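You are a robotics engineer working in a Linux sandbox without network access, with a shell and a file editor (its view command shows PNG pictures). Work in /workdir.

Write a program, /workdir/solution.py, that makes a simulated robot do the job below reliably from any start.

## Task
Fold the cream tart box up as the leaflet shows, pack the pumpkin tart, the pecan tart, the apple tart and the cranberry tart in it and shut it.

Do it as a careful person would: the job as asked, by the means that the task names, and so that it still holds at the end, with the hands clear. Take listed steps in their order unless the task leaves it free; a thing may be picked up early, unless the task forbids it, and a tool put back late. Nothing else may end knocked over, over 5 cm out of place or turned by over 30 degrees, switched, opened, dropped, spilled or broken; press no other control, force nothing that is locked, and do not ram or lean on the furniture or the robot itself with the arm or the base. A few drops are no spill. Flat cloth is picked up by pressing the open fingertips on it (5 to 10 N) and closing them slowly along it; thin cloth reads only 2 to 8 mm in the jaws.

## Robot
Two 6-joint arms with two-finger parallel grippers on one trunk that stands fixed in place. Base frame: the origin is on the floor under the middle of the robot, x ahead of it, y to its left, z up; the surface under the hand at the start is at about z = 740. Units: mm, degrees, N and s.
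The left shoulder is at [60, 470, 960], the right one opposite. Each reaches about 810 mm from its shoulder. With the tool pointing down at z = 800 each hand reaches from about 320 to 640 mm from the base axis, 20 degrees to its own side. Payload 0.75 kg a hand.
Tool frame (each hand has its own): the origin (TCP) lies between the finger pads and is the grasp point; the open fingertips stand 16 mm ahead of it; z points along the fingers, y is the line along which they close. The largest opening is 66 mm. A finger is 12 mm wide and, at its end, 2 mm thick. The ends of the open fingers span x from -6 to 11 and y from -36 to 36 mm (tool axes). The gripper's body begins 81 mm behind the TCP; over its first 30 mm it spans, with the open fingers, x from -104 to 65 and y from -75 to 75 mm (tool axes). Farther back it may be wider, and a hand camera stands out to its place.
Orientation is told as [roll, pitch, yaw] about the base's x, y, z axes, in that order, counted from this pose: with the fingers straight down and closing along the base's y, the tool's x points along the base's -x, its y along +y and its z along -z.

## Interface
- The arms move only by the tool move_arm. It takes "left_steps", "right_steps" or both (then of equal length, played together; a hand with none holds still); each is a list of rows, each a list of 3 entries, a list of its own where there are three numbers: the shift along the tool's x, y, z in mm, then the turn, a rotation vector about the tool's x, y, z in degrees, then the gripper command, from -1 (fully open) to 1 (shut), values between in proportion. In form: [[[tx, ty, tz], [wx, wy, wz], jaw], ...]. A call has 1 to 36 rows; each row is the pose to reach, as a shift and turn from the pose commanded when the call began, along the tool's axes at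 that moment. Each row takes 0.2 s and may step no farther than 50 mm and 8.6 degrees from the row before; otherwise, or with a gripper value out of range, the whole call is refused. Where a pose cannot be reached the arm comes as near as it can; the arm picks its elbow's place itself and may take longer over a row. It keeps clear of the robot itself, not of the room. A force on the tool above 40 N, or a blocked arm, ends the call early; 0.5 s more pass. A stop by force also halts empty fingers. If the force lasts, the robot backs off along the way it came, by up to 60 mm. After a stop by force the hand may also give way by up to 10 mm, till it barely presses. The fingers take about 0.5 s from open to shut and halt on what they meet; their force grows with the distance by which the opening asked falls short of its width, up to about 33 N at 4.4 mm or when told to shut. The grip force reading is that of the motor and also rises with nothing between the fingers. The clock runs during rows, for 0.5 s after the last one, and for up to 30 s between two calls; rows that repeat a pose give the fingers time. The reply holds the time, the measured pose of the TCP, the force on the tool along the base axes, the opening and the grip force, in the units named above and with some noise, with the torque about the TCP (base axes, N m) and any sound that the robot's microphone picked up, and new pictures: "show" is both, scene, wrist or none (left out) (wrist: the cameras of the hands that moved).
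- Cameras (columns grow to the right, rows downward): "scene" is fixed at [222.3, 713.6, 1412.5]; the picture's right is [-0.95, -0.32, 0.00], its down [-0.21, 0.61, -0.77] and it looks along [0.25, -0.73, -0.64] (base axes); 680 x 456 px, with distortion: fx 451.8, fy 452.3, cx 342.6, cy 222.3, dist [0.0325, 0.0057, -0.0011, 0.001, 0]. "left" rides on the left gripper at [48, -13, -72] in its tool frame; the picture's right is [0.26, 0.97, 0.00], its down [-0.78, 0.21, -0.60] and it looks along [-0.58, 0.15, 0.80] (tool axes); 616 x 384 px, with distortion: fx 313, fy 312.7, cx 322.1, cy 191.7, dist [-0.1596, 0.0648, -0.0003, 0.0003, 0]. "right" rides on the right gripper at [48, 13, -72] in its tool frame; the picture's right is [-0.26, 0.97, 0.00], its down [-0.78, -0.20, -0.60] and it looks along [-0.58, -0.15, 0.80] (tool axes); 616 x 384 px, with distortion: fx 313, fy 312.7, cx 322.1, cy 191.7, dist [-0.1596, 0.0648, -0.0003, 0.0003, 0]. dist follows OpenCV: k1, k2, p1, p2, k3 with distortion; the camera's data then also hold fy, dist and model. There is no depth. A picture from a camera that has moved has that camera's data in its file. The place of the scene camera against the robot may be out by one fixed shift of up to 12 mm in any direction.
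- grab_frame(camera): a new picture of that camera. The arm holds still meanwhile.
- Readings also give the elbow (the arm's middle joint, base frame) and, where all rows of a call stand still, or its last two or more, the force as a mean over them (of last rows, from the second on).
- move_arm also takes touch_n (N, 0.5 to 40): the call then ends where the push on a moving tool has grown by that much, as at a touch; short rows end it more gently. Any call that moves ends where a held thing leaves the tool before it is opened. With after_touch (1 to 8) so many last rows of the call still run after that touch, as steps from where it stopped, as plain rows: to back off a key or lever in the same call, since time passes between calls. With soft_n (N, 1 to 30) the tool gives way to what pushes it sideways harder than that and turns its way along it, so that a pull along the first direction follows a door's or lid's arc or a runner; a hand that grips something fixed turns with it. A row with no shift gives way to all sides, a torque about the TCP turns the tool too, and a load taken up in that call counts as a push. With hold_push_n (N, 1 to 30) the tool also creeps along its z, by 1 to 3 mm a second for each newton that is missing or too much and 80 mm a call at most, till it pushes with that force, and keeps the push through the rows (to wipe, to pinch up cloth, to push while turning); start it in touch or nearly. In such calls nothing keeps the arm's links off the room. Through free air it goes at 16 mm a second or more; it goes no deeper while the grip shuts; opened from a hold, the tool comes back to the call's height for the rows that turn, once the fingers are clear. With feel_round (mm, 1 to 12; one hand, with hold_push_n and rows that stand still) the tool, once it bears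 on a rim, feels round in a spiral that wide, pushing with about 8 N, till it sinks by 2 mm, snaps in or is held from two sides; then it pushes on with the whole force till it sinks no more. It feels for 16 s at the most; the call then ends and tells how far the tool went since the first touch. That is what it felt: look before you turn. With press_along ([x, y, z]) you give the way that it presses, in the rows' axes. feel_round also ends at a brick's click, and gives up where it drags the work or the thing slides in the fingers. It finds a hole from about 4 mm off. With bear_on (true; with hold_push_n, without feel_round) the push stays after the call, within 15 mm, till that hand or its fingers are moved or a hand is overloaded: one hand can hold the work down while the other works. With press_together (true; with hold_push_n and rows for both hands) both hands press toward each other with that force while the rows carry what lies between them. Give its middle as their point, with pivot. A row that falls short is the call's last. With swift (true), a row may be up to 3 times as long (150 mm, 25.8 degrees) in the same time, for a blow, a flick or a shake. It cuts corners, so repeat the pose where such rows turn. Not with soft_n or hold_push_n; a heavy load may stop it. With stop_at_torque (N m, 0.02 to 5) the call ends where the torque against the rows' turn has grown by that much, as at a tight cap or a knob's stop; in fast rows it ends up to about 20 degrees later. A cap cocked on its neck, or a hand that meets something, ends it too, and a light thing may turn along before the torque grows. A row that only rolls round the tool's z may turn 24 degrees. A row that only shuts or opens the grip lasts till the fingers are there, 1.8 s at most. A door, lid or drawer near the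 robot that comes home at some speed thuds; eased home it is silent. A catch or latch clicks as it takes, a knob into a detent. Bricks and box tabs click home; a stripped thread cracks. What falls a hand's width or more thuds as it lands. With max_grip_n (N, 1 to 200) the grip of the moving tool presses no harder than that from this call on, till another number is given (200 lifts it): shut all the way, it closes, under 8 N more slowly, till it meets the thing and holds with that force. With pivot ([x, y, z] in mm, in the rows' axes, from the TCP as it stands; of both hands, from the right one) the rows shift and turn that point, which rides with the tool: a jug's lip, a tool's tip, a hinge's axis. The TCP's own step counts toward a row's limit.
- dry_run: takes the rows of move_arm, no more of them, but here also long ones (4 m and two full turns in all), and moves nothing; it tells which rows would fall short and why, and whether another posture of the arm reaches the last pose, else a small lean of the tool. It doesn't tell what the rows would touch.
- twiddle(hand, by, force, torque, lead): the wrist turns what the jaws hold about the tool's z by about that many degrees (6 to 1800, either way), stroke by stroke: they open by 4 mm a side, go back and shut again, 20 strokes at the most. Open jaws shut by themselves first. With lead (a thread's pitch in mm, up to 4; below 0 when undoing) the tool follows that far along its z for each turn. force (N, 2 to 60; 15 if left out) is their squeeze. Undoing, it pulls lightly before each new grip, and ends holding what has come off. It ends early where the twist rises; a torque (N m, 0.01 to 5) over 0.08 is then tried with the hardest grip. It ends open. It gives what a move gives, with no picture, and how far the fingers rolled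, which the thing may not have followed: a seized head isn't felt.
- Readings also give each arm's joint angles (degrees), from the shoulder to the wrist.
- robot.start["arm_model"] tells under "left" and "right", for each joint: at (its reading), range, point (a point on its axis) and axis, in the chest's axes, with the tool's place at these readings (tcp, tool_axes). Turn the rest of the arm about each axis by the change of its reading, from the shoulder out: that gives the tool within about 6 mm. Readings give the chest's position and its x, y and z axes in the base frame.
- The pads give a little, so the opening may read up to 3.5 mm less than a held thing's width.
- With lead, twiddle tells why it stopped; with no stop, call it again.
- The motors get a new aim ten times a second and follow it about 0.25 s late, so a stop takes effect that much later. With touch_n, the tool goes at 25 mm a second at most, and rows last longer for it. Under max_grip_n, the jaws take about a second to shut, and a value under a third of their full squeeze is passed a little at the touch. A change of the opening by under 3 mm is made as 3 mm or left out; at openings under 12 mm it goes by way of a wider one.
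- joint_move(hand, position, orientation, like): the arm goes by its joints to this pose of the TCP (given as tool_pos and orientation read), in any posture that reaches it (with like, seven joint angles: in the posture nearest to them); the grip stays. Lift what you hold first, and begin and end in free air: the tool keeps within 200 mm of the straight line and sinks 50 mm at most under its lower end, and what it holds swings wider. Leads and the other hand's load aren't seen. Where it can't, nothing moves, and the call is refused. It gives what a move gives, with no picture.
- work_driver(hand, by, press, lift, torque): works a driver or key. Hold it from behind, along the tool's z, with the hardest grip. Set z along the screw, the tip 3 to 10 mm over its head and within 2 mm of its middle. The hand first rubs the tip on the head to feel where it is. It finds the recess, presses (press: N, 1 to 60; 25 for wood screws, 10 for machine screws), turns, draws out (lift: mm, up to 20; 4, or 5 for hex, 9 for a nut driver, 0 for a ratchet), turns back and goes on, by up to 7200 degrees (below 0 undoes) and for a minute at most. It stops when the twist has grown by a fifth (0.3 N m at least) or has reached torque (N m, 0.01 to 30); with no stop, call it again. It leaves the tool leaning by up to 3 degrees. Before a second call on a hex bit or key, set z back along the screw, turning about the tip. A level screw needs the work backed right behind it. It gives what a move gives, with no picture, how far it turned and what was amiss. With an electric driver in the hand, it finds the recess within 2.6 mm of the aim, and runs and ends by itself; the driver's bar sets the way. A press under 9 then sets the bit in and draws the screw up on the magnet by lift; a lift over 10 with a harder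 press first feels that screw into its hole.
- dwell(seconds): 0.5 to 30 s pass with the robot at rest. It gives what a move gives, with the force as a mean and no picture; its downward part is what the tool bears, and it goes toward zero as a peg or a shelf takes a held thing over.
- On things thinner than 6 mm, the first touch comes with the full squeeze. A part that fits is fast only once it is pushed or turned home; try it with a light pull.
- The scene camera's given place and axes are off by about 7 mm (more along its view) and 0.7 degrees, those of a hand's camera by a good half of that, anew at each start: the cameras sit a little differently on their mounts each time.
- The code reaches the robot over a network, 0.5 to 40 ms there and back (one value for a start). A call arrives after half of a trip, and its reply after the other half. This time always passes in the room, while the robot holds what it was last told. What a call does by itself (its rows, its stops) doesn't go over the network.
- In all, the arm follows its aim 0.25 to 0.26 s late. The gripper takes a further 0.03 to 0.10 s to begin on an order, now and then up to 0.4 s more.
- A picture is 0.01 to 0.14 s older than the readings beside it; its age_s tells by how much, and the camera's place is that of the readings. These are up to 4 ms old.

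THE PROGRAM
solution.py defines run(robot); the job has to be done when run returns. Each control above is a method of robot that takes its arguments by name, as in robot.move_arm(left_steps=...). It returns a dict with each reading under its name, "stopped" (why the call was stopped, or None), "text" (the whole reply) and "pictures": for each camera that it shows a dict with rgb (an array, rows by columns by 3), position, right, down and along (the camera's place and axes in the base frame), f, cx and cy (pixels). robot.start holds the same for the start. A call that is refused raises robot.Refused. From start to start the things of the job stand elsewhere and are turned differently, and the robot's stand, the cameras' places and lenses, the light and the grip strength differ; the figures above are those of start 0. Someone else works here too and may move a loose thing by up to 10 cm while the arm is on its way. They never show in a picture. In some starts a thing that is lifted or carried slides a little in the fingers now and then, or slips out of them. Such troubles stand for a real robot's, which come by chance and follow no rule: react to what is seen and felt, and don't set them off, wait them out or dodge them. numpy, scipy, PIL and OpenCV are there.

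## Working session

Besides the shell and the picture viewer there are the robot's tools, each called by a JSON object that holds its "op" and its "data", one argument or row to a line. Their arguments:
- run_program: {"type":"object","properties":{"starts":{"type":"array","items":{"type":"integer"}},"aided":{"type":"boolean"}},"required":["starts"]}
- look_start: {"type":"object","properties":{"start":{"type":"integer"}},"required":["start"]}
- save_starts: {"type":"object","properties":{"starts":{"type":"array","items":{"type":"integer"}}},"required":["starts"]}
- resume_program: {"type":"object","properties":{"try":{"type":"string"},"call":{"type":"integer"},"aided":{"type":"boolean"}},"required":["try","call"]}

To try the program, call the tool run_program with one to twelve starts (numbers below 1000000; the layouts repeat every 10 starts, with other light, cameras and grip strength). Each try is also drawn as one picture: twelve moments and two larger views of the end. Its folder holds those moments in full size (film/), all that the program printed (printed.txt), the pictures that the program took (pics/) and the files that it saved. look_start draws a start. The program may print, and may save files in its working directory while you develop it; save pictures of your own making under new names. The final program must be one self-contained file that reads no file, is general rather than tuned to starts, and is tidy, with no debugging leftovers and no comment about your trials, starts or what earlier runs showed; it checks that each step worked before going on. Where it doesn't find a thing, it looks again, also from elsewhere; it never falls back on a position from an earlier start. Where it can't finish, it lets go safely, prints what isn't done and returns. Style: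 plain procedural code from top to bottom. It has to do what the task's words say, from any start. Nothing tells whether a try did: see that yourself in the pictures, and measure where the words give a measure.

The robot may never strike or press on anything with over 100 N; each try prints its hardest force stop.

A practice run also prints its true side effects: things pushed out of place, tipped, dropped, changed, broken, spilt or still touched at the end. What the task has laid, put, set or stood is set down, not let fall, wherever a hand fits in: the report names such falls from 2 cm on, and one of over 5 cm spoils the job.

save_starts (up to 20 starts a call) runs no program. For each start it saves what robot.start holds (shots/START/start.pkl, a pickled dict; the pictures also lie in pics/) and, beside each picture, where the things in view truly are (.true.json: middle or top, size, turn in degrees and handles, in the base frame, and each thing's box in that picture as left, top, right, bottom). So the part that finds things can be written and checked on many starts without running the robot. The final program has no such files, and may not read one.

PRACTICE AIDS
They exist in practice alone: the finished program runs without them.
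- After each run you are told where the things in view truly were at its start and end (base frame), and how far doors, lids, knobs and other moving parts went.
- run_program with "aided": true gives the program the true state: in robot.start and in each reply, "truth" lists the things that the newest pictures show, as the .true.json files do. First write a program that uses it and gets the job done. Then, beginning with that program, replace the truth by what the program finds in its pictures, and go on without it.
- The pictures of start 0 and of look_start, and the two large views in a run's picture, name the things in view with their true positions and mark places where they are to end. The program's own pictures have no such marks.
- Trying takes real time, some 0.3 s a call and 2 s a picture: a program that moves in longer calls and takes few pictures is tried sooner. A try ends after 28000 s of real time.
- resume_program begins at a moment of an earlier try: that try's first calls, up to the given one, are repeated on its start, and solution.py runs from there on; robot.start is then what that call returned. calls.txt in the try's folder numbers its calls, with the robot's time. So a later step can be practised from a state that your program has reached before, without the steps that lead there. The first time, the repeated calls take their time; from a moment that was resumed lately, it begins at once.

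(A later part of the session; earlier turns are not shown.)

```bash
cd /workdir && wc -l src/*.py && cat src/f_steps.py
```

```text
   399 src/a_arm.py
    74 src/b_box.py
   263 src/c_see.py
   384 src/d_find.py
   242 src/e_plan.py
   271 src/f_steps.py
   223 src/g_pack.py
    84 src/h_shut.py
   118 src/i_place.py
   101 src/j_steps.py
    34 src/z_run.py
  2193 total


# ---------------------------------------------------------------- the folds

LEANS = (0, -12, 12, -24, 24, -36, 36)
FLIPS = (1, -1)


def family(name):
    return tuple(other for other in PANELS if name in lineage(other))


def free_edge(name):
    """How far a panel reaches out from its hinge."""
    panel = PANELS[name]
    return ((panel.outline - panel.hinge) @ panel.outward).max()


def plan_pick(angles, name, _):
    """A panel that lies flat is nipped by its cut edge, with the other finger inside its hinge, and levered up."""
    box = shape(angles, {hinge: 0 for hinge in lineage(name)})
    hinge, choices = hinge_frame(box, name), []
    flat = [other for other, (R, _) in box.places.items() if R[2, 2] > 0.9]
    twists = (50, 44, 38) if name == 'inner wall' else (34,)
    for offset, twist, along, flip in itertools.product((0, -30, 30) if name in SIDES else (0,), twists, LEANS[:5], FLIPS):
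        def at(out, width, force=NO_FORCE, offset=offset, along=along, flip=flip):
            R = astride(hinge, out, along, flip)
            inner = hinge[0] + offset * hinge[2] + (free_edge(name) - 30 - width / 2) * hinge[1] + CARD * Z
            return spot(standing(R, width, -flip, inner), R, width, box, flat, force)
        way = [raised(at(3, OPEN)), at(3, OPEN), at(-twist / 2, 58), at(-twist, 56), raised(at(8 - twist, 62))]
        choices.append(option(abs(offset) / 20 + abs(along) / 3 + (twists[0] - twist) / 3, way, at=at, twist=twist, axis=hinge[2]))
    return task(choices)


def pick(chosen):
    hand, press, tilt = chosen.hand, -26 * Z, 3.2
    get_ready(chosen)

    def lean(out, width, jaws=None, **options):
        p, R, *_ = chosen.at(out, width)
        go(hand, [(p, R, width if jaws is None else jaws, press)], **options)

    p, R, *_ = chosen.at(tilt, OPEN)
    go(hand, [(p + 15 * Z, R, OPEN, NO_FORCE)], step=30)
    go(hand, [(p + 3 * Z, R, OPEN, NO_FORCE)], step=8)
    lean(tilt, OPEN, rest=1)
    while tilt > 0:
        torque = job.reply[hand + '_wrist_torque'] @ frame(job.pose)[0] @ chosen.axis
        if torque < -0.25:
            break
        tilt -= 0.3 + 0.8 * max(torque, 0)
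        lean(tilt, OPEN)
    for twist in (13, chosen.twist):
        move(hand, [(None, None, 0)], max_grip_n=10)
        width = opening(hand)
        lean(-twist, width, 0, degrees=3.5, rest=2)
        if twist == 13:
            lean(-8, width, 0, degrees=3)
            lean(-3, OPEN, degrees=3)
            lean(tilt, OPEN, degrees=3)
    wait(2)
    lean(8 - twist, width, 0, degrees=4)
    move(hand, [(None, None, min(OPEN, width + 8), NO_FORCE)], max_grip_n=200, newtons=13)
    lift_off(hand)


def fold_over(chosen, first, seconds, back, step=8):
    """Come down to the start, push the panel over, hold it there to set the crease, and let it spring back."""
    hand, way = chosen.hand, chosen.way
    get_ready(chosen)
    go(hand, [raised(way[1], 16)], step=30)
    go(hand, way[1:first], step=6, rest=1)
    go(hand, way[first:-1], step=step, rest=2)
    wait(seconds)
    go(hand, slack(way[-3:-3 - back:-1]), step=14, newtons=8)


def plan_side(angles, name, top):
    """The outer finger slides under the side and pushes it up and well over."""
    box, s, start = shape(angles), PANELS[name].outward[0], angles[name]
    hinge, choices = hinge_frame(box, name), []
    stages = [(0, 60), (0, 45), (22, 42), (35, 40), (50, 39), (65, 38)] if start < 40 else [(start - 20, 38), (start - 5, 38)]
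    stages += [(angle, 38) for angle in (80, 95, 110, 122, 134, 143, 151) if start < angle < top - 2] + [(top, 38)]
    for y, out, along, flip in itertools.product((-40, 40), (30, 22), LEANS, FLIPS):
        R, way = astride(hinge, out, along, flip), []
        for angle, reach in stages:
            now, flat = shape(angles, {name: max(angle, start) if start < 40 else angle}), (s * (81.5 + reach), y)
            p = touching(now, name, flat, R, OPEN, flip) if angle else standing(R, OPEN, flip, np.array([*flat, 0.5]))
            push = np.interp(angle, [0, 50, 135, 143, 151, 160], [0, 5, 6.5, 10, 16, 20]) * (angle > start)
            way.append(spot(p, R, OPEN, now, family(name) + ('front wall', 'back wall'), push * now.places[name][0][:, 2]))
        choices.append(option(abs(along) / 6 + (30 - out) / 2, [raised(way[0])] + way + [raised(way[len(way) // 2])]))
    return task(choices, [(s * x, t * y) for x, y in ((10, 45), (-15, 50), (-35, 55)) for t in (1, -1)])


def fold_side(chosen):
    fold_over(chosen, 3, 8, 7)
    lift_off(chosen.hand)


def plan_ear(angles, name, top):
    """The outer finger sweeps the ear round, in front of the floor and on toward the side."""
    panel, box, start = PANELS[name], shape(angles), angles[name]
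    s, t, hinge, choices = np.sign(panel.hinge[0]), panel.outward[1], hinge_frame(box, panel.parent), []
    for lean, tilt, yaw, flip in itertools.product((28, 20, 12, 4, 36), (8, 0, -8, -16), (0, 20), FLIPS):
        R, way = turn(-t * X, lean) @ turn(Z, yaw * s * t) @ astride(hinge, tilt, 0, flip), []
        for angle in (start, *np.linspace(start + 5, top, 9)):
            now = shape(angles, {name: angle, panel.parent: max(angles[panel.parent], 82 * (0 < angle < 110))})
            push, width = np.clip(angle / 35, 0, 2.5) * (angle > start) * now.places[name][0][:, 2], np.interp(angle, [0, 60], [54, 34])
            p = touching(now, name, (s * 103, t * 124), R, width, flip) + 16 * flip * R[:, 1] * (angle == start)
            way.append(spot(p, R, width, now, (name, 'front wall', 'back wall'), push))
        choices.append(option(abs(lean - 28) / 4 + (8 - tilt) / 2 + yaw / 20, [raised(way[0])] + way + [raised(way[5])]))
    return task(choices, [(s * x, t * y) for x, y in ((20, -20), (0, -35), (-25, -40), (-30, 0))])


def fold_ear(chosen):
    fold_over(chosen, 2, 3, 4, step=10)
    lift_off(chosen.hand)


TABS = 2
FRONT_HOLDS = ((0, 15), (0, 35), (-25, 30), (25, 30))


def plan_raise(angles, *_):
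    """A finger slides under the inner wall and raises the whole front.

    It lets go and pushes again close above the wall top, so that this narrow strip is creased rather than the inner wall.
    """
    hinge, choices = hinge_frame(shape(angles), 'front wall'), []
    # hinge angles, the fingertip's distance from the inner wall's hinge, push inward and down, opening
    stages = [(None, 62, 0, 0, 30), (None, 44, 0, 0, 30), ((8, 10, 5), 42, 0, -1, 30), ((22, 15, 10), 40, 1, -1, 30),
              ((42, 18, 12), 40, 2, -1, 36), ((62, 18, 14), 40, 3, 0, 44), ((80, 18, 14), 40, 3, 0, 52),
              ((50, 18, 14), 40, 0, 0, 60), ((18, 20, 24), 36, 0, 0, 60), ((18, 20, 24), 10, 0, 0, 60),
              ((43, 15, 18), 10, 1, -1, 60), ((65, 18, 18), 10, 3, 0, 60), ((82, 22, 20), 10, 5, 1, 60), ((89, 30, 20), 10, 7, 5, 60),
              ((89, 44, 20), 10, 7, 10, 60), ((89, 60, 20), 10, 6, 12, 60), ((89, 76, 20), 10, 5, 14, 60), ((89, 95, 20), 10, 4, 15, 60)]
    for out, along, flip in itertools.product((30, 22), LEANS[:5], FLIPS):
        R, way = astride(hinge, out, along, flip), []
        for bends, reach, inward, down, width in stages:
            now, flat = shape(angles, zip(FRONT, bends or ())), (0, -138.7 - reach)
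            p = touching(now, 'inner wall', flat, R, width, flip) if bends else standing(R, width, flip, np.array([*flat, 0.5]))
            way.append(spot(p, R, width, now, FRONT + FRONT_EARS, inward * Y - down * Z))
        choices.append(option(abs(along) / 6 + (30 - out) / 2, [raised(way[0])] + way + [raised(way[10], 130)]))
    return task(choices, FRONT_HOLDS)


def raise_front(chosen):
    fold_over(chosen, 3, 4, 7, step=7)
    lift_off(chosen.hand, 130)


def plan_roll(angles, *_):
    """One finger rolls the inner wall over the ears and down, while the other comes to back the front wall."""
    hinge, choices = hinge_frame(shape(angles), 'front wall'), []
    middle, outward = hinge[:2]
    wall, bent = angles['front wall'], angles['wall top'] + angles['inner wall']
    # the wall's angle and the bend above it, lean, the outer finger's place inside the hinge, push inward and down, slide from the edge
    stages = [(wall - 12, bent - 6, 20, None, 0, 0, 0), (wall, bent, 20, None, 0, 0, 0),
              (max(wall, 75), bent + 3, 20, None, 1, 0.5, 0), (87, bent + 7, 20, -9, 1.5, 1, 0)]
    later = [(88, 75, 20, -8, 0.5, 3, 1), (87, 86, 20, -8, 0.5, 3, 1), (86, 99, 20, -7, 0, 3, 2),
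             (86, 114, 20, -7, -1, 3, 3), (86, 130, 15, -6, -1, 3, 6), (87, 146, 8, -4, -1, 2, 9), (89, 162, 2, -3, -1, 1, 11)]
    stages += [stage for stage in later if stage[1] > min(bent + 9, 160)]
    for scale, along, flip in itertools.product((1, 0.7), LEANS, FLIPS):
        way = []
        for wall, bent, out, outer, inward, down, slid in stages:
            top = min(0.75 * bent, 90)
            R, now, flat = astride(hinge, out * scale, along, flip), shape(angles, zip(FRONT, (wall, top, bent - top))), (0, -181.7 + slid)
            Q, t = now.places['inner wall']
            inside = (middle - t - Q @ [*flat, -CARD]) @ outward
            width = OPEN if outer is None else np.clip((inside - outer) / abs(R[:, 1] @ outward), 12, OPEN)
            p = touching(now, 'inner wall', flat, R, width, -flip)
            way.append(spot(p, R, width, now, FRONT + FRONT_EARS, -inward * outward - down * Z))
        rocked = [spot(p + (R - Q) @ fingertip(width, flip), Q, width, now, FRONT + FRONT_EARS) for Q in turn(hinge[2], [-15, 8]) @ R]
        choices.append(option(abs(along) / 6 + (1 - scale) * 20, [raised(way[0], 130)] + way + rocked + [raised(way[-1])]))
    return task(choices, FRONT_HOLDS)


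def lock_front(hand):
    """With the doubled wall in the jaws, rock it about the outer fingertip until the tabs click into the floor."""
    grip(hand, 0, rest=2, max_grip_n=200)
    _, outward, axis, _ = (frame(job.pose)[0] @ v for v in hinge_frame(shape(job.angles), 'front wall'))
    p, R = measured(hand)
    side = np.sign(R[:, 1] @ outward)
    pivot = p + R @ fingertip(opening(hand), side)
    arm[hand].p, arm[hand].R, arm[hand].force = p, R, NO_FORCE
    strokes = [(200, 5), (200, 10), (200, 15), (200, 8), (200, 0), (200, -8)]
    strokes += [(newtons, out) for newtons in (20, 14, 10, 20, 14, 7) for out in (0, 7, 0)]
    for newtons, out in strokes:
        Q = turn(axis, -out) @ R
        move(hand, [(pivot - Q @ fingertip(opening(hand), side), Q)], degrees=2, rest=1, max_grip_n=newtons)
        if job.clicks >= TABS:
            break
    move(hand, [(pivot - R @ fingertip(opening(hand), side), R)], degrees=2, max_grip_n=200)
    grip(hand, 35, rest=2)


def roll_front(chosen):
    hand, way = chosen.hand, chosen.way
    get_ready(chosen)
    go(hand, way[1:2])
    go(hand, way[2:5], step=6, degrees=3)
    for point in way[5:-3]:
        go(hand, [point], step=6, degrees=3)
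    lock_front(hand)
    lift_off(hand, back=40)


LID_HOLDS = ((0, 10), (0, -20), (-25, -20), (25, -20))


def plan_lift(angles, *_):
    """A finger slides under the flap and swings the lid up until the back wall stands."""
    hinge, start, choices = hinge_frame(shape(angles), 'back wall'), [angles[name] for name in LID], []
    stages = [(None, 56, 1), (None, 33, 1), ((4, 0, 0), 26, 1), ((12, 1, 0), 22, 1), ((25, 4, 0), 20, 1), ((40, 7, 0), 20, 1),
              ((55, 12, 0), 22, 1), ((70, 18, 0), 24, 0.9), ((82, 26, 0), 24, 0.8), ((90, 34, 0), 24, 0.8)]
    for out, along, flip in itertools.product((45, 38), LEANS, FLIPS):
        way = []
        for bends, reach, scale in stages:
            R, now, flat = astride(hinge, out * scale, along, flip), shape(angles, zip(LID, np.maximum(bends or 0, start))), (0, 286 + reach)
            p = touching(now, 'lid flap', flat, R, 40, flip) if bends else standing(R, 40, flip, np.array([*flat, 0.5]))
            way.append(spot(p, R, 40, now, LID + WINGS))
        p, R, *rest = way[5]
        choices.append(option(abs(along) / 6 + (45 - out) / 2, [raised(way[0])] + way + [(p - 45 * R[:, 2], R, *rest)]))
    return task(choices, LID_HOLDS)


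def lift_lid(chosen):
    fold_over(chosen, 3, 3, 4, step=14)
    go(chosen.hand, chosen.way[-1:])


def clamp_way(angles, name, stages, flat, pointing, flip, touches):
    """The way of a hand that takes a panel by its faces and carries it through the stages."""
    way = []
    for back, width, changes in [(55, 30, stages[0]), (0, 30, stages[0])] + [(0, 0, s) for s in stages[1:]] + [(50, 25, stages[4])]:
        now = shape(angles, changes)
        Q, t = now.places[name]
        R = Q @ tool_axes(pointing, flip * Z)
        way.append(spot(t + Q @ [*flat, 0] - R @ [2.5, 0, 16 + back], R, width, now, touches))
    return way


def plan_wing(angles, name, top):
    s, choices = PANELS[name].outward[0], []
    stages = [{name: angle} for angle in np.linspace(angles[name], top, 9)]
    for stage in stages[4:]:
        stage['lid flap'] = -60     # the hand brushes the flap aside
    for (k, slant), flip in itertools.product(enumerate((34, 40, 28, 20)), FLIPS):
        way = clamp_way(angles, name, stages, (s * 110.7, 254), turn(Z, -s * slant) @ -Y, flip, (name, 'lid', 'lid flap'))
        choices.append(option(3 * k, way))
    return task(choices, LID_HOLDS)


def plan_flap(angles, name, top):
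    start, choices = np.array([angles[hinge] for hinge in LID]), []
    for slant, flip, wall in itertools.product((0, 15, -15, 30, -30, 45, -45), FLIPS, (40, 25, 10)):
        stages = [dict(zip(LID, bends)) for bends in np.linspace(start, (wall, 10, top), 9)]
        way = clamp_way(angles, name, stages, (0, 306), turn(Z, slant) @ -Y, flip, (name,))
        choices.append(option(abs(slant) / 5 + (40 - wall) / 5, way))
    return task(choices, LID_HOLDS)


def clamp_fold(chosen):
    hand, way = chosen.hand, chosen.way
    get_ready(chosen)
    go(hand, way[:2], step=14)
    grip(hand, 0, rest=1)
    go(hand, way[2:-1], step=12, rest=1)
    wait(3)
    go(hand, way[-3:4:-1], step=14)
    grip(hand, 25)
    go(hand, way[-1:])
```

```bash
cd /workdir && cat src/b_box.py && cat src/j_steps.py
```

```text
# ---------------------------------------------------------------- the box

SIDES = ('left side', 'right side')
FRONT = ('front wall', 'wall top', 'inner wall')
LID = ('back wall', 'lid', 'lid flap')
WINGS = ('left lid wing', 'right lid wing')
FRONT_EARS = ('left front ear', 'right front ear')
BACK_EARS = ('left back ear', 'right back ear')
CARD = 1.5                  # half the card's thickness


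def cut_blank():
    """The panels of the flat blank: x runs across it, y toward the lid, from the middle of the floor."""
    panels = {}

    def add(name, parent, hinge, outward, outline):
        outline = np.array([(x, y, 0.0) for x, y in outline])
        if np.cross(outline, np.roll(outline, -1, 0))[:, 2].sum() < 0:
            outline = outline[::-1]
        panels[name] = SimpleNamespace(parent=parent, hinge=np.array([*hinge, 0.0]), outline=outline,
                                       outward=np.array([*outward, 0.0]), axis=np.cross([*outward, 0.0], Z))

    def both(half):
        return half + [(-x, y) for x, y in half[::-1]]

    add('floor', None, (0, 0), (0, 1), both([(81.5, -81.5), (81.5, 81.5)]))
    add('front wall', 'floor', (0, -81.5), (0, -1), both([(82.7, -81.5), (82.7, -132.5)]))
    add('wall top', 'front wall', (0, -132.5), (0, -1), both([(78.5, -132.5), (78.5, -138.7)]))
    add('inner wall', 'wall top', (0, -138.7), (0, -1), both([(78.5, -138.7), (75.6, -187.2)]))
    add('back wall', 'floor', (0, 81.5), (0, 1), both([(81.4, 81.5), (81.4, 134)]))
    add('lid', 'back wall', (0, 134), (0, 1), both([(77.7, 134), (77.7, 286)]))
    add('lid flap', 'lid', (0, 286), (0, 1), both([(72.5, 286), (60.5, 328.9)]))
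    side = ((81.5, -78), (132.2, -78), (132.2, 78), (81.5, 78))
    ear = ((84.5, 78), (130.3, 78), (130.3, 117.1), (120.3, 137.2), (84.5, 137.2))
    wing = ((77.7, 139.5), (85.8, 141.6), (94.9, 147.6), (106.3, 161.2), (119.8, 186.2), (119.9, 262.7), (77.7, 279.4))
    for s, name in ((-1, 'left'), (1, 'right')):
        add(f'{name} side', 'floor', (s * 81.5, 0), (s, 0), [(s * x, y) for x, y in side])
        for t, end in ((-1, 'front'), (1, 'back')):
            add(f'{name} {end} ear', f'{name} side', (s * 107, t * 78), (0, t), [(s * x, t * y) for x, y in ear])
        add(f'{name} lid wing', 'lid', (s * 77.7, 215), (s, 0), [(s * x, y) for x, y in wing])
    return panels


PANELS = cut_blank()


def folded(angles):
    """For each panel, the turn and shift that take it from the flat blank to its place in the box's frame."""
    places = {'floor': (np.eye(3), CARD * Z)}
    for name, panel in list(PANELS.items())[1:]:
        R, t = places[panel.parent]
        Q = turn(panel.axis, angles[name])
        places[name] = (R @ Q, t + R @ (panel.hinge - Q @ panel.hinge))
    return places


def panel_blocks(angles, without=()):
    return [block(R, t, PANELS[name].outline.min(0) - CARD * Z, PANELS[name].outline.max(0) + CARD * Z)
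            for name, (R, t) in folded(angles).items() if name not in without]


def frame(pose):
    """Axes and origin of a frame that stands on the table at (x, y, yaw)."""
    pose = np.asarray(pose, float)
    return turn(Z, pose[..., 2]), pose * [1, 1, 0] + TABLE * Z


def box_blocks():
    if job.pose is None:
        return []
    Q, t = frame(job.pose)
    return [(Q @ R, t + Q @ middle, half) for R, middle, half in panel_blocks(job.angles)]


# ---------------------------------------------------------------- the leaflet's steps

def edge_height(name):
    R, t = folded(job.angles)[name]
    return (t + R @ (PANELS[name].hinge + free_edge(name) * PANELS[name].outward))[2] - CARD


def add_step(steps, words, name, plan, act, done, after, top=None, follows=False):
    """after gives, for each hinge that the step may change, its lowest, its usual and its highest angle."""
    before = {**steps[-1].before, **{hinge: a[1] for hinge, a in steps[-1].after.items()}} if steps else job.angles
    step = SimpleNamespace(words=words, name=name, plan=plan, act=act, done=done, after=after, top=top, follows=follows)
    expect(step, before)
    steps.append(step)


def list_steps():
    steps = []

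    def lifting(name, after):
        add_step(steps, f'lift the {name}', name, plan_pick, pick, lambda: edge_height(name) > 5, after)

    def folding(name, plan, act, least, after, top=None):
        add_step(steps, f'fold the {name}', name, plan, act, lambda: job.angles[name] >= least, after, top)

    for side in SIDES:
        lifting(side, {side: (0, 18, 45)})
        folding(side, plan_side, fold_side, 85, {**dict.fromkeys(family(side), (-55, -38, 10)), side: (0, 93, 120)}, 163)
    for ear in FRONT_EARS + BACK_EARS:
        folding(ear, plan_ear, fold_ear, 82, {ear: (-55, 88, 120), PANELS[ear].parent: (60, 83, 105)}, 153)
    lifting('inner wall', {'front wall': (0, 0, 18), 'wall top': (0, 8, 20), 'inner wall': (0, 4, 40)})
    folding('front wall', plan_raise, raise_front, 35, {'front wall': (0, 51, 80), 'wall top': (0, 58, 90), 'inner wall': (0, 18, 130)})
    add_step(steps, 'roll the inner wall in and lock it', 'inner wall', plan_roll, roll_front,
             lambda: bool(job.locked),
             {'front wall': (30, 90, 96), 'wall top': (0, 86, 90), 'inner wall': (20, 93, 185),
              **dict.fromkeys(SIDES, (75, 90, 96)), **dict.fromkeys(FRONT_EARS, (80, 90, 100))})
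    lifting('lid flap', {'lid flap': (0, 19, 45)})
    lid = {'back wall': (0, 42, 66), 'lid': (-6, 14, 36), 'lid flap': (-30, 15, 36)}
    folding('back wall', plan_lift, lift_lid, 20, lid)
    for wing in WINGS:
        folding(wing, plan_wing, clamp_fold, 84, {**lid, 'lid flap': (-40, 0, 30), wing: (0, 89, 120)}, 168)
    folding('lid flap', plan_flap, clamp_fold, 58, {**lid, 'back wall': (0, 17, 60), 'lid flap': (-30, 70, 100)}, 125)
    for k, kind in enumerate(FILLINGS):
        add_step(steps, f'pack the {kind} tart', kind, plan_put, pack, functools.partial(is_packed, kind), {}, follows=k > 0)
    add_step(steps, 'shut the lid', 'lid', plan_shut, shut, lambda: job.angles['back wall'] > 82 and job.angles['lid'] > 84,
             {'back wall': (10, 88, 93), 'lid': (10, 92, 98), 'lid flap': (60, 86, 100)}, follows=True)
    return steps


def retreat():
    """Open the fingers and take both hands up and away."""
    for hand in sorted(HANDS, key=lambda hand: hand == job.holder):
        try:
            move(hand, [(None, None, None, NO_FORCE)], newtons=13)
            if arm[hand].width < 25 and opening(hand) > 1.5:
                grip(hand, min(opening(hand) + 15, OPEN), rest=1, max_grip_n=200)
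            shift(hand, 6 * Z)
            if air(hand, joints(hand), other=False) < 25:
                lift_off(hand, 120, back=25)
        except (Trouble, job.robot.Refused) as trouble:
            print(f'Backing off: {trouble}.')
    job.holder = None


def check(step, finished):
    """Look at what a step has done."""
    if step.act is pack:
        look_for_tarts([step.name] if finished else list(FILLINGS))
        if not finished:
            look(wide=True)
        return
    if finished:
        job.angles.update({hinge: usual for hinge, (_, usual, _) in step.after.items()})
    look({hinge: (low, high) for hinge, (low, _, high) in step.after.items()}, wide=not finished)
    if step.act is roll_front and job.clicks >= TABS and job.angles['front wall'] > 83:
        job.locked = tuple(step.after)
        job.angles.update({hinge: usual for hinge, (_, usual, _) in step.after.items()})


def carry_out(steps):
    """Do the first of these steps, and again if the pictures show that it has not held."""
    step = steps[0]
    for _ in range(5):
        if step.done():
            return
        finished = False
        try:
            if not step.follows:
                make_room(steps)
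            step.act(step.name if step.act is pack else choose(step.plan(job.angles, step.name, step.top)))
            let_go()
            finished = True
        except (Trouble, job.robot.Refused) as trouble:
            print(f'Trying to {step.words}: {trouble}.')
            retreat()
        check(step, finished)
        if step.top and finished and job.angles[step.name] > 50:
            step.top = min(step.top + 1.2 * (step.after[step.name][1] - job.angles[step.name]), 170)
    if not step.done():
        raise Trouble(f'could not {step.words}')
```

```bash
cd /workdir && cat src/a_arm.py
```

```text
"""Fold the tart box, pack the four tarts in it and shut it.

The arms are first calibrated on the flat blank. After that a model of the box (its place and
its hinge angles) is fitted to the hand cameras' pictures around every step. The steps are laid
out in the box's own frame and given to whichever hand reaches them; the other one holds the box.
Units: mm, degrees, N.
"""
import functools
import itertools
import re
from types import SimpleNamespace

import cv2
import numpy as np
from scipy.optimize import least_squares
from scipy.spatial.transform import Rotation

TABLE = 740.0
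X, Y, Z = np.eye(3)
NO_FORCE = np.zeros(3)
HANDS = ('left', 'right')
OTHER = {'left': 'right', 'right': 'left'}
MIRROR = {'left': -1, 'right': 1}

job = SimpleNamespace()     # the robot, its last reply and what is known of the things
arm = {}                    # each arm's calibration and what it was last told


class Trouble(Exception):
    """A step did not go as planned."""


# ---------------------------------------------------------------- geometry

def unit(v):
    return np.asarray(v, float) / np.linalg.norm(v, axis=-1, keepdims=True)


def turn(axis, degrees):
    """Rotation matrix, or a stack of them, about a unit axis."""
    x, y, z = axis
    K = np.array([[0, -z, y], [z, 0, -x], [-y, x, 0]])
    a = np.radians(np.asarray(degrees, float))[..., None, None]
    return np.eye(3) + np.sin(a) * K + (1 - np.cos(a)) * (K @ K)


def spin(vector):
    return Rotation.from_rotvec(vector, degrees=True).as_matrix()


def spin_of(R):
    return Rotation.from_matrix(R).as_rotvec(degrees=True)


def tool_axes(z, y):
    """Axes of a tool that points along z and closes as nearly along y as it can."""
    z = unit(z)
    y = unit(y - z * np.dot(y, z))
    return np.column_stack([np.cross(y, z), y, z])


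def block(R, t, low, high):
    """A solid block as axes, middle and half sizes."""
    low, high = np.array(low, float), np.array(high, float)
    return R, t + R @ ((low + high) / 2), (high - low) / 2


def distance(points, blocks):
    """Distance of each point from the nearest block, negative inside."""
    nearest = np.full(points.shape[:-1], 1e3)
    for R, middle, half in blocks:
        d = np.abs((points - middle) @ R) - half
        outside = np.sqrt((np.maximum(d, 0) ** 2).sum(-1))
        nearest = np.minimum(nearest, outside + np.minimum(d.max(-1), 0))
    return nearest


# ---------------------------------------------------------------- the arms

DOWN = np.diag([-1.0, 1.0, -1.0])
SHOULDER = {'left': np.array([60, 470, 960.0]), 'right': np.array([60, -470, 960.0])}
UPPER_ARM, FOREARM, HAND = np.array([60, 0, 300.0]), 300.0, 199.8
JOINT_LOW = np.array([-175, -104, 2, -175, -105, -175.0])
JOINT_HIGH = np.array([175, 70, 178, 175, 126, 175.0])
PLATFORM = block(np.eye(3), np.zeros(3), (-300, -900, 795), (190, 900, 832))
OPEN = 66.0


def chain(hand, q):
    """Joint axes, elbow, wrist and tool axes at these joint angles."""
    q, s = np.moveaxis(np.asarray(q, float), -1, 0), MIRROR[hand]
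    A = turn(Z, s * q[0]) @ turn(Y, q[1])
    B = A @ turn(Y, q[2])
    C = B @ turn(Z, s * q[3])
    R = C @ turn(Y, q[4]) @ turn(Z, s * q[5])
    elbow = SHOULDER[hand] + A @ UPPER_ARM
    axes = (s * Z, A[..., 1], A[..., 1], s * B[..., 2], C[..., 1], s * R[..., 2])
    return axes, elbow, elbow + B[..., 2] * FOREARM, R


def forward(hand, q):
    _, _, wrist, R = chain(hand, q)
    return wrist + R[..., 2] * HAND, R


def tool_pose(hand, q):
    p, R = forward(hand, q)
    return p + arm[hand].shift, R


def inverse(hand, p, R):
    """Joint angles for tool poses in both wrist postures (first axis), and the room left to the limits."""
    s, upper = MIRROR[hand], np.linalg.norm(UPPER_ARM)
    bend = np.degrees(np.arctan2(UPPER_ARM[0], UPPER_ARM[2]))
    w = p - arm[hand].shift - R[..., 2] * HAND - SHOULDER[hand]
    reach = np.linalg.norm(w, axis=-1)
    e = np.arccos(np.clip((reach ** 2 - upper ** 2 - FOREARM ** 2) / (2 * upper * FOREARM), -1, 1))
    q1 = s * np.degrees(np.arctan2(w[..., 1], w[..., 0]))
    q2 = np.degrees(np.arctan2(np.hypot(w[..., 0], w[..., 1]), w[..., 2])
                    - np.arctan2(FOREARM * np.sin(e), upper + FOREARM * np.cos(e))) - bend
    q3 = np.degrees(e) + bend
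    M = turn(Y, -q2 - q3) @ turn(Z, -s * q1) @ R
    q4 = s * np.degrees(np.arctan2(M[..., 1, 2], M[..., 0, 2]))
    q5 = np.degrees(np.arccos(np.clip(M[..., 2, 2], -1, 1)))
    q6 = s * np.degrees(np.arctan2(M[..., 2, 1], -M[..., 2, 0]))
    q = np.array([np.stack([q1, q2, q3, q4, q5, q6], -1),
                  np.stack([q1, q2, q3, q4 % 360 - 180, -q5, q6 % 360 - 180], -1)])
    read = q - arm[hand].offset
    limits = np.minimum(read - JOINT_LOW, JOINT_HIGH - read).min(-1)
    return q, np.minimum(np.minimum(603 - reach, 1.5 * (q5 - 12)), 3 * (limits - 1))


def nearest_joints(hand, p, R, near):
    q, room = inverse(hand, p, R)
    k = np.abs(q - near).sum(-1).argmin()
    return q[k], room[k]


def read_joints(hand):
    """The motors' angles; the tool's reading has more digits than theirs, so it is used to refine them."""
    rough = np.delete(np.asarray(job.reply[hand + '_joint angles'], float), 2)
    R = Rotation.from_euler('xyz', job.reply[hand + '_orientation'], degrees=True).as_matrix() @ DOWN
    fine, _ = nearest_joints(hand, job.reply[hand + '_tool_pos'] + arm[hand].shift, R, rough)
    return fine if np.abs(fine - rough).max() < 1 else rough


def joints(hand):
    return read_joints(hand) + arm[hand].offset


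def measured(hand):
    return tool_pose(hand, joints(hand))


def joint_torque(hand, q, loads):
    """Torques (N m) from forces given as (point, force, number of joints that bear it)."""
    axes, elbow, wrist, _ = chain(hand, q)
    pivots = (SHOULDER[hand], SHOULDER[hand], elbow, wrist, wrist, wrist)
    return sum(np.einsum('ij,ij->i', axes, np.cross(point - np.array(pivots), force)) * (np.arange(6) < n)
               for point, force, n in loads) / 1000


def weight_torque(hand, q):
    _, elbow, wrist, R = chain(hand, q)
    return joint_torque(hand, q, [(0.35 * SHOULDER[hand] + 0.65 * elbow, -7.85 * Z, 2),
                                  ((elbow + wrist) / 2, -7.36 * Z, 3), (wrist + R @ [-8, 0, 80], -7.85 * Z, 6)])


def push_torque(hand, q, force):
    p, R = forward(hand, q)
    return joint_torque(hand, q, [(p + 16 * R[:, 2], force, 6)])


COMPLIANCE = np.array([0.65, 0.125, 0.14, 0.4, 0.3, 0.5])
SAG, SAG_AT_REST = np.array([0, 0.137, 0.11, 1.0, 0.4, 0]), np.array([0, 0.18, 0, 0, 0, 0])
DRAG, DRAG_BY_LOAD = np.array([0.12, 0.17, 0, 0.15, 0.25, 0.2]), np.array([0, 0.092, 0.13, 0, 0, 0])


def motor_pose(hand, q, slide, force=NO_FORCE):
    """The pose to ask for so that the soft joints come to q, sliding this way and pushing so hard."""
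    weight, push = weight_torque(hand, q), push_torque(hand, q, force)
    friction = DRAG + DRAG_BY_LOAD * np.abs(weight - push)
    lead = COMPLIANCE * push - SAG * weight - SAG_AT_REST + friction * slide
    return forward(hand, q - arm[hand].offset + lead)


def take_up(hand):
    """Go on from where the arm really is."""
    a = arm[hand]
    a.q, a.slide, a.force = joints(hand), np.zeros(6), NO_FORCE
    a.p, a.R = measured(hand)
    a.sent = motor_pose(hand, a.q, a.slide)


def keep(reply):
    job.reply = reply
    job.clicks += sum(line.count('click') for line in reply['text'].lower().split('\n') if 'heard' in line)
    return reply


def wait(seconds):
    keep(job.robot.dwell(seconds=seconds))


def opening(hand):
    return job.reply[hand + '_opening']


def move(hand, way, step=25.0, degrees=6.0, rest=0, newtons=4.0, gliding=False, **options):
    """Move through waypoints (place, axes, opening, force); what is left out or None stays as it is."""
    a, rows = arm[hand], []
    last = (a.p, a.R, a.width, a.force)
    for point in way:
        point = [old if new is None else np.asarray(new, float) for new, old in zip((*point, None, None, None), last)]
        twist = spin_of(last[1].T @ point[1])
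        count = max(1, int(np.ceil(max(np.linalg.norm(point[0] - last[0]) / step, np.linalg.norm(twist) / degrees,
                                       np.linalg.norm(point[3] - last[3]) / newtons) - 1e-6)))
        for t in np.arange(1, count + 1) / count:
            p, _, width, force = (old + t * (new - old) for new, old in zip(point, last))
            rows.append((p, last[1] @ spin(twist * t), float(width), force))
        last = point
    rows += rows[-1:] * rest
    states, q, slide = [], a.q, a.slide
    wound = q + COMPLIANCE * push_torque(hand, q, a.force)
    for p, R, width, force in rows:
        before, (q, room) = q, nearest_joints(hand, p, R, q)
        if (room < -3 and abs(q[4]) > 12) or np.abs(q - before).max() > 60:
            raise Trouble(f'the {hand} arm does not reach')
        push = push_torque(hand, q, force)
        slide = np.clip(slide + (q + COMPLIANCE * push - wound) / 0.12, -1, 1)
        slide = np.where((np.abs(push) > 1.5) & (force[2] < -10) & (not gliding), np.sign(push), slide)
        wound = q + COMPLIANCE * push
        states.append(dict(p=p, R=R, width=width, force=force, q=q, slide=slide, sent=motor_pose(hand, q, slide, force)))
    play(hand, states, **options)


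def play(hand, states, **options):
    """Send the motors through these states, with rows in between where a step would be too long."""
    a = arm[hand]
    while states:
        (p0, R0), rows = a.sent, []
        while len(rows) < min(36, len(states)):
            (p, R), state = states[len(rows) - 1]['sent'] if rows else a.sent, states[len(rows)]
            by, twist = state['sent'][0] - p, spin_of(R.T @ state['sent'][1])
            if np.linalg.norm(by) > 45 or np.linalg.norm(twist) > 8:
                states.insert(len(rows), {**state, 'sent': (p + by / 2, R @ spin(twist / 2))})
            else:
                rows.append([((p + by - p0) @ R0).tolist(), spin_of(R0.T @ state['sent'][1]).tolist(),
                             float(np.clip(1 - 2 * state['width'] / OPEN, -1, 1))])
        reply, done = keep(job.robot.move_arm(**{hand + '_steps': rows}, **options)), len(rows)
        vars(a).update(states[done - 1])
        if reply['stopped'] or 'out of reach' in reply['text']:
            take_up(hand)
            if 'held thing left' not in (reply['stopped'] or ''):
                raise Trouble(f'the {hand} arm was stopped: {reply["stopped"]}')
            done = int(re.search(r'row (\d+)', reply['stopped']).group(1))
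        states = states[done:]


def grip(hand, width, rest=0, **options):
    move(hand, [(None, None, width)], rest=rest, **options)


def shift(hand, by, **options):
    move(hand, [(arm[hand].p + by,)], **options)


def swing(hand, q):
    """Go to these joint angles by one joint move."""
    a = arm[hand]
    slide = np.sign(q - joints(hand))
    p, R = motor_pose(hand, q, slide)
    reply = keep(job.robot.joint_move(
        hand=hand, position=p.tolist(), like=np.insert(q - a.offset, 2, 0).tolist(),
        orientation=Rotation.from_matrix(R @ DOWN).as_euler('xyz', degrees=True).tolist()))
    if reply['stopped'] or np.abs(joints(hand) - q).max() > 6:
        take_up(hand)
        raise Trouble(f'the {hand} arm did not get there: {reply["stopped"]}')
    a.sent, a.q, a.slide, a.force = (p, R), q, slide, NO_FORCE
    a.p, a.R = tool_pose(hand, q)


# ---------------------------------------------------------------- the hand's shape and free air

HAND_BLOCKS = (((-20, -76, -97), (20, 76, -71)), ((-32, -36, -200), (32, 36, -95)),
               ((-112, -22, -135), (-20, 22, -88)), ((20, -35, -100), (65, 35, -68)))
HAND_BALLS = np.array([(0, y, -84, 24) for y in (-58, -29, 0, 29, 58)] + [(0, 0, z, 43) for z in (-118, -158, -198)]
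                      + [(-48, 0, -112, 32), (-88, 0, -112, 32), (44, -14, -84, 27), (44, 14, -84, 27)], float)
FINGER_BALLS = np.array([(2, 2, 9, 8), (2, 5, -6, 12), (1, 8, -26, 17), (0, 10, -52, 19)], float)


def crust(low, high):
    grid = [np.linspace(a, b, int(np.ceil((b - a) / 22)) + 1) for a, b in zip(low, high)]
    points = np.stack(np.meshgrid(*grid), -1).reshape(-1, 3)
    return points[((points == low) | (points == high)).sum(1) >= 2]


HAND_POINTS = np.vstack([crust(*b) for b in HAND_BLOCKS])


def finger_points(width, side=0):
    """Points on the edges of one finger (side 1 or -1) or of both (0)."""
    if not side:
        return np.vstack([finger_points(width, 1), finger_points(width, -1)])
    depth = np.array([0, 1, 2, 3, 4, 5.5, 7, 8.5, 10, 12, 14, 16, 18, 20, 23, 25, 28, 31, 34, 37, 40, 45, 50, 60, 72, 85])
    taper = np.minimum(depth, 45)
    return np.vstack([np.column_stack([x, side * (width / 2 + y), 16 - depth])
                      for x in (-3 - 0.31 * taper, 8 + 0.22 * taper) for y in (0 * taper, 2 + 0.38 * taper)])


def fingertip(width, side):
    return np.array([2.5, side * width / 2, 16])


def hand_balls(p, R, width):
    """Middles and radii of balls that fill the hand."""
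    finger = FINGER_BALLS + [0, width / 2, 0, 0]
    balls = np.vstack([HAND_BALLS, finger, finger * [1, -1, 1, 1]])
    return p[..., None, :] + balls[:, :3] @ np.swapaxes(R, -1, -2), balls[:, 3]


def arm_balls(hand, q, width):
    _, elbow, wrist, R = chain(hand, q)
    middles, radii = hand_balls(wrist + R[..., 2] * HAND, R, width)
    forearm = np.stack([wrist + t * (elbow - wrist) for t in (0.2, 0.4, 0.6, 0.8, 1)], -2)
    return np.concatenate([middles, forearm], -2) + arm[hand].shift, np.r_[radii, [42] * 5]


def ball_gap(balls, others):
    """Least gap between each set of balls and one other set."""
    (a, ra), (b, rb) = balls, others
    squared = (a ** 2).sum(-1)[..., None] + (b ** 2).sum(-1) - 2 * a @ b.T
    return (np.sqrt(np.maximum(squared, 0)) - ra[:, None] - rb).min((-1, -2))


def air(hand, q, other=True):
    """Gap between the arm at these joint angles and everything else."""
    middles, radii = balls = arm_balls(hand, q, arm[hand].width)
    gap = (np.minimum(distance(middles, job.room + box_blocks()), middles[..., 2] - TABLE) - radii).min(-1)
    if other:
        gap = np.minimum(gap, ball_gap(balls, arm_balls(OTHER[hand], joints(OTHER[hand]), arm[OTHER[hand]].width)))
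    return gap


def between(q0, q1, count=21):
    return np.linspace(q0, q1, count, axis=-2)


def route(hand, goal):
    """Joint angles to go through so that the arm gets to the goal through free air, or None."""
    start = joints(hand)
    need = min(30, air(hand, start) - 2, air(hand, goal) - 2)
    if air(hand, goal) < 5:
        return None
    if air(hand, between(start, goal)).min() >= need:
        return [goal]
    random = np.random.default_rng(0)
    for spread in (0.5, 1, 2):
        noise = random.normal(size=(150, 6)) * [15, 12, 15, 30, 25, 30] * spread - [0, 8, 0, 0, 0, 0]
        for first, second in ((0.5, 0.5), (0, 1)):
            stops = [np.clip(start + t * (goal - start) + noise, JOINT_LOW + 8, JOINT_HIGH - 8) for t in (first, second)]
            legs = [between(a, b, 13) for a, b in zip([start] + stops, stops + [goal])]
            fine = air(hand, np.concatenate(legs, -2)).min(-1) >= need
            fine &= np.all([(np.abs(q[:, 4]) > 15) & (q[:, 2] > 25) for q in stops], 0)
            if fine.any():
                k = np.where(fine, np.abs(noise).sum(1), np.inf).argmin()
                return [q[k] for q in stops[:1 + (first != second)]] + [goal]
    return None


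def parked(hand):
    s = -MIRROR[hand]
    return inverse(hand, np.array([330, s * 340, 1020.0]), tool_axes([0.3, -0.2 * s, -1], [0.5 * s, 1, 0]))[0][0]


def travel(hand, goal):
    """Go to these joint angles through free air; the other arm gives way unless it holds the box."""
    other = OTHER[hand]
    stops = route(hand, goal)
    if job.holder != other and (stops is None or len(stops) > 2):
        for q in route(other, parked(other)) or []:
            fly(other, q)
        stops = route(hand, goal)
    if stops is None:
        raise Trouble(f'no free way for the {hand} arm')
    for q in stops:
        fly(hand, q)


def fly(hand, q):
    """A joint move, in two parts where the tool would swing wide or low."""
    path = between(joints(hand), q)
    p = forward(hand, path)[0]
    if np.linalg.norm(p - np.linspace(p[0], p[-1], len(p)), axis=1).max() > 150 or p[:, 2].min() < p[[0, -1], 2].min() - 35:
        middle = path[7:14]
        fly(hand, middle[np.abs(middle[:, 4]).clip(0, 30).argmax()])
        fly(hand, q)
    else:
        swing(hand, q)
```

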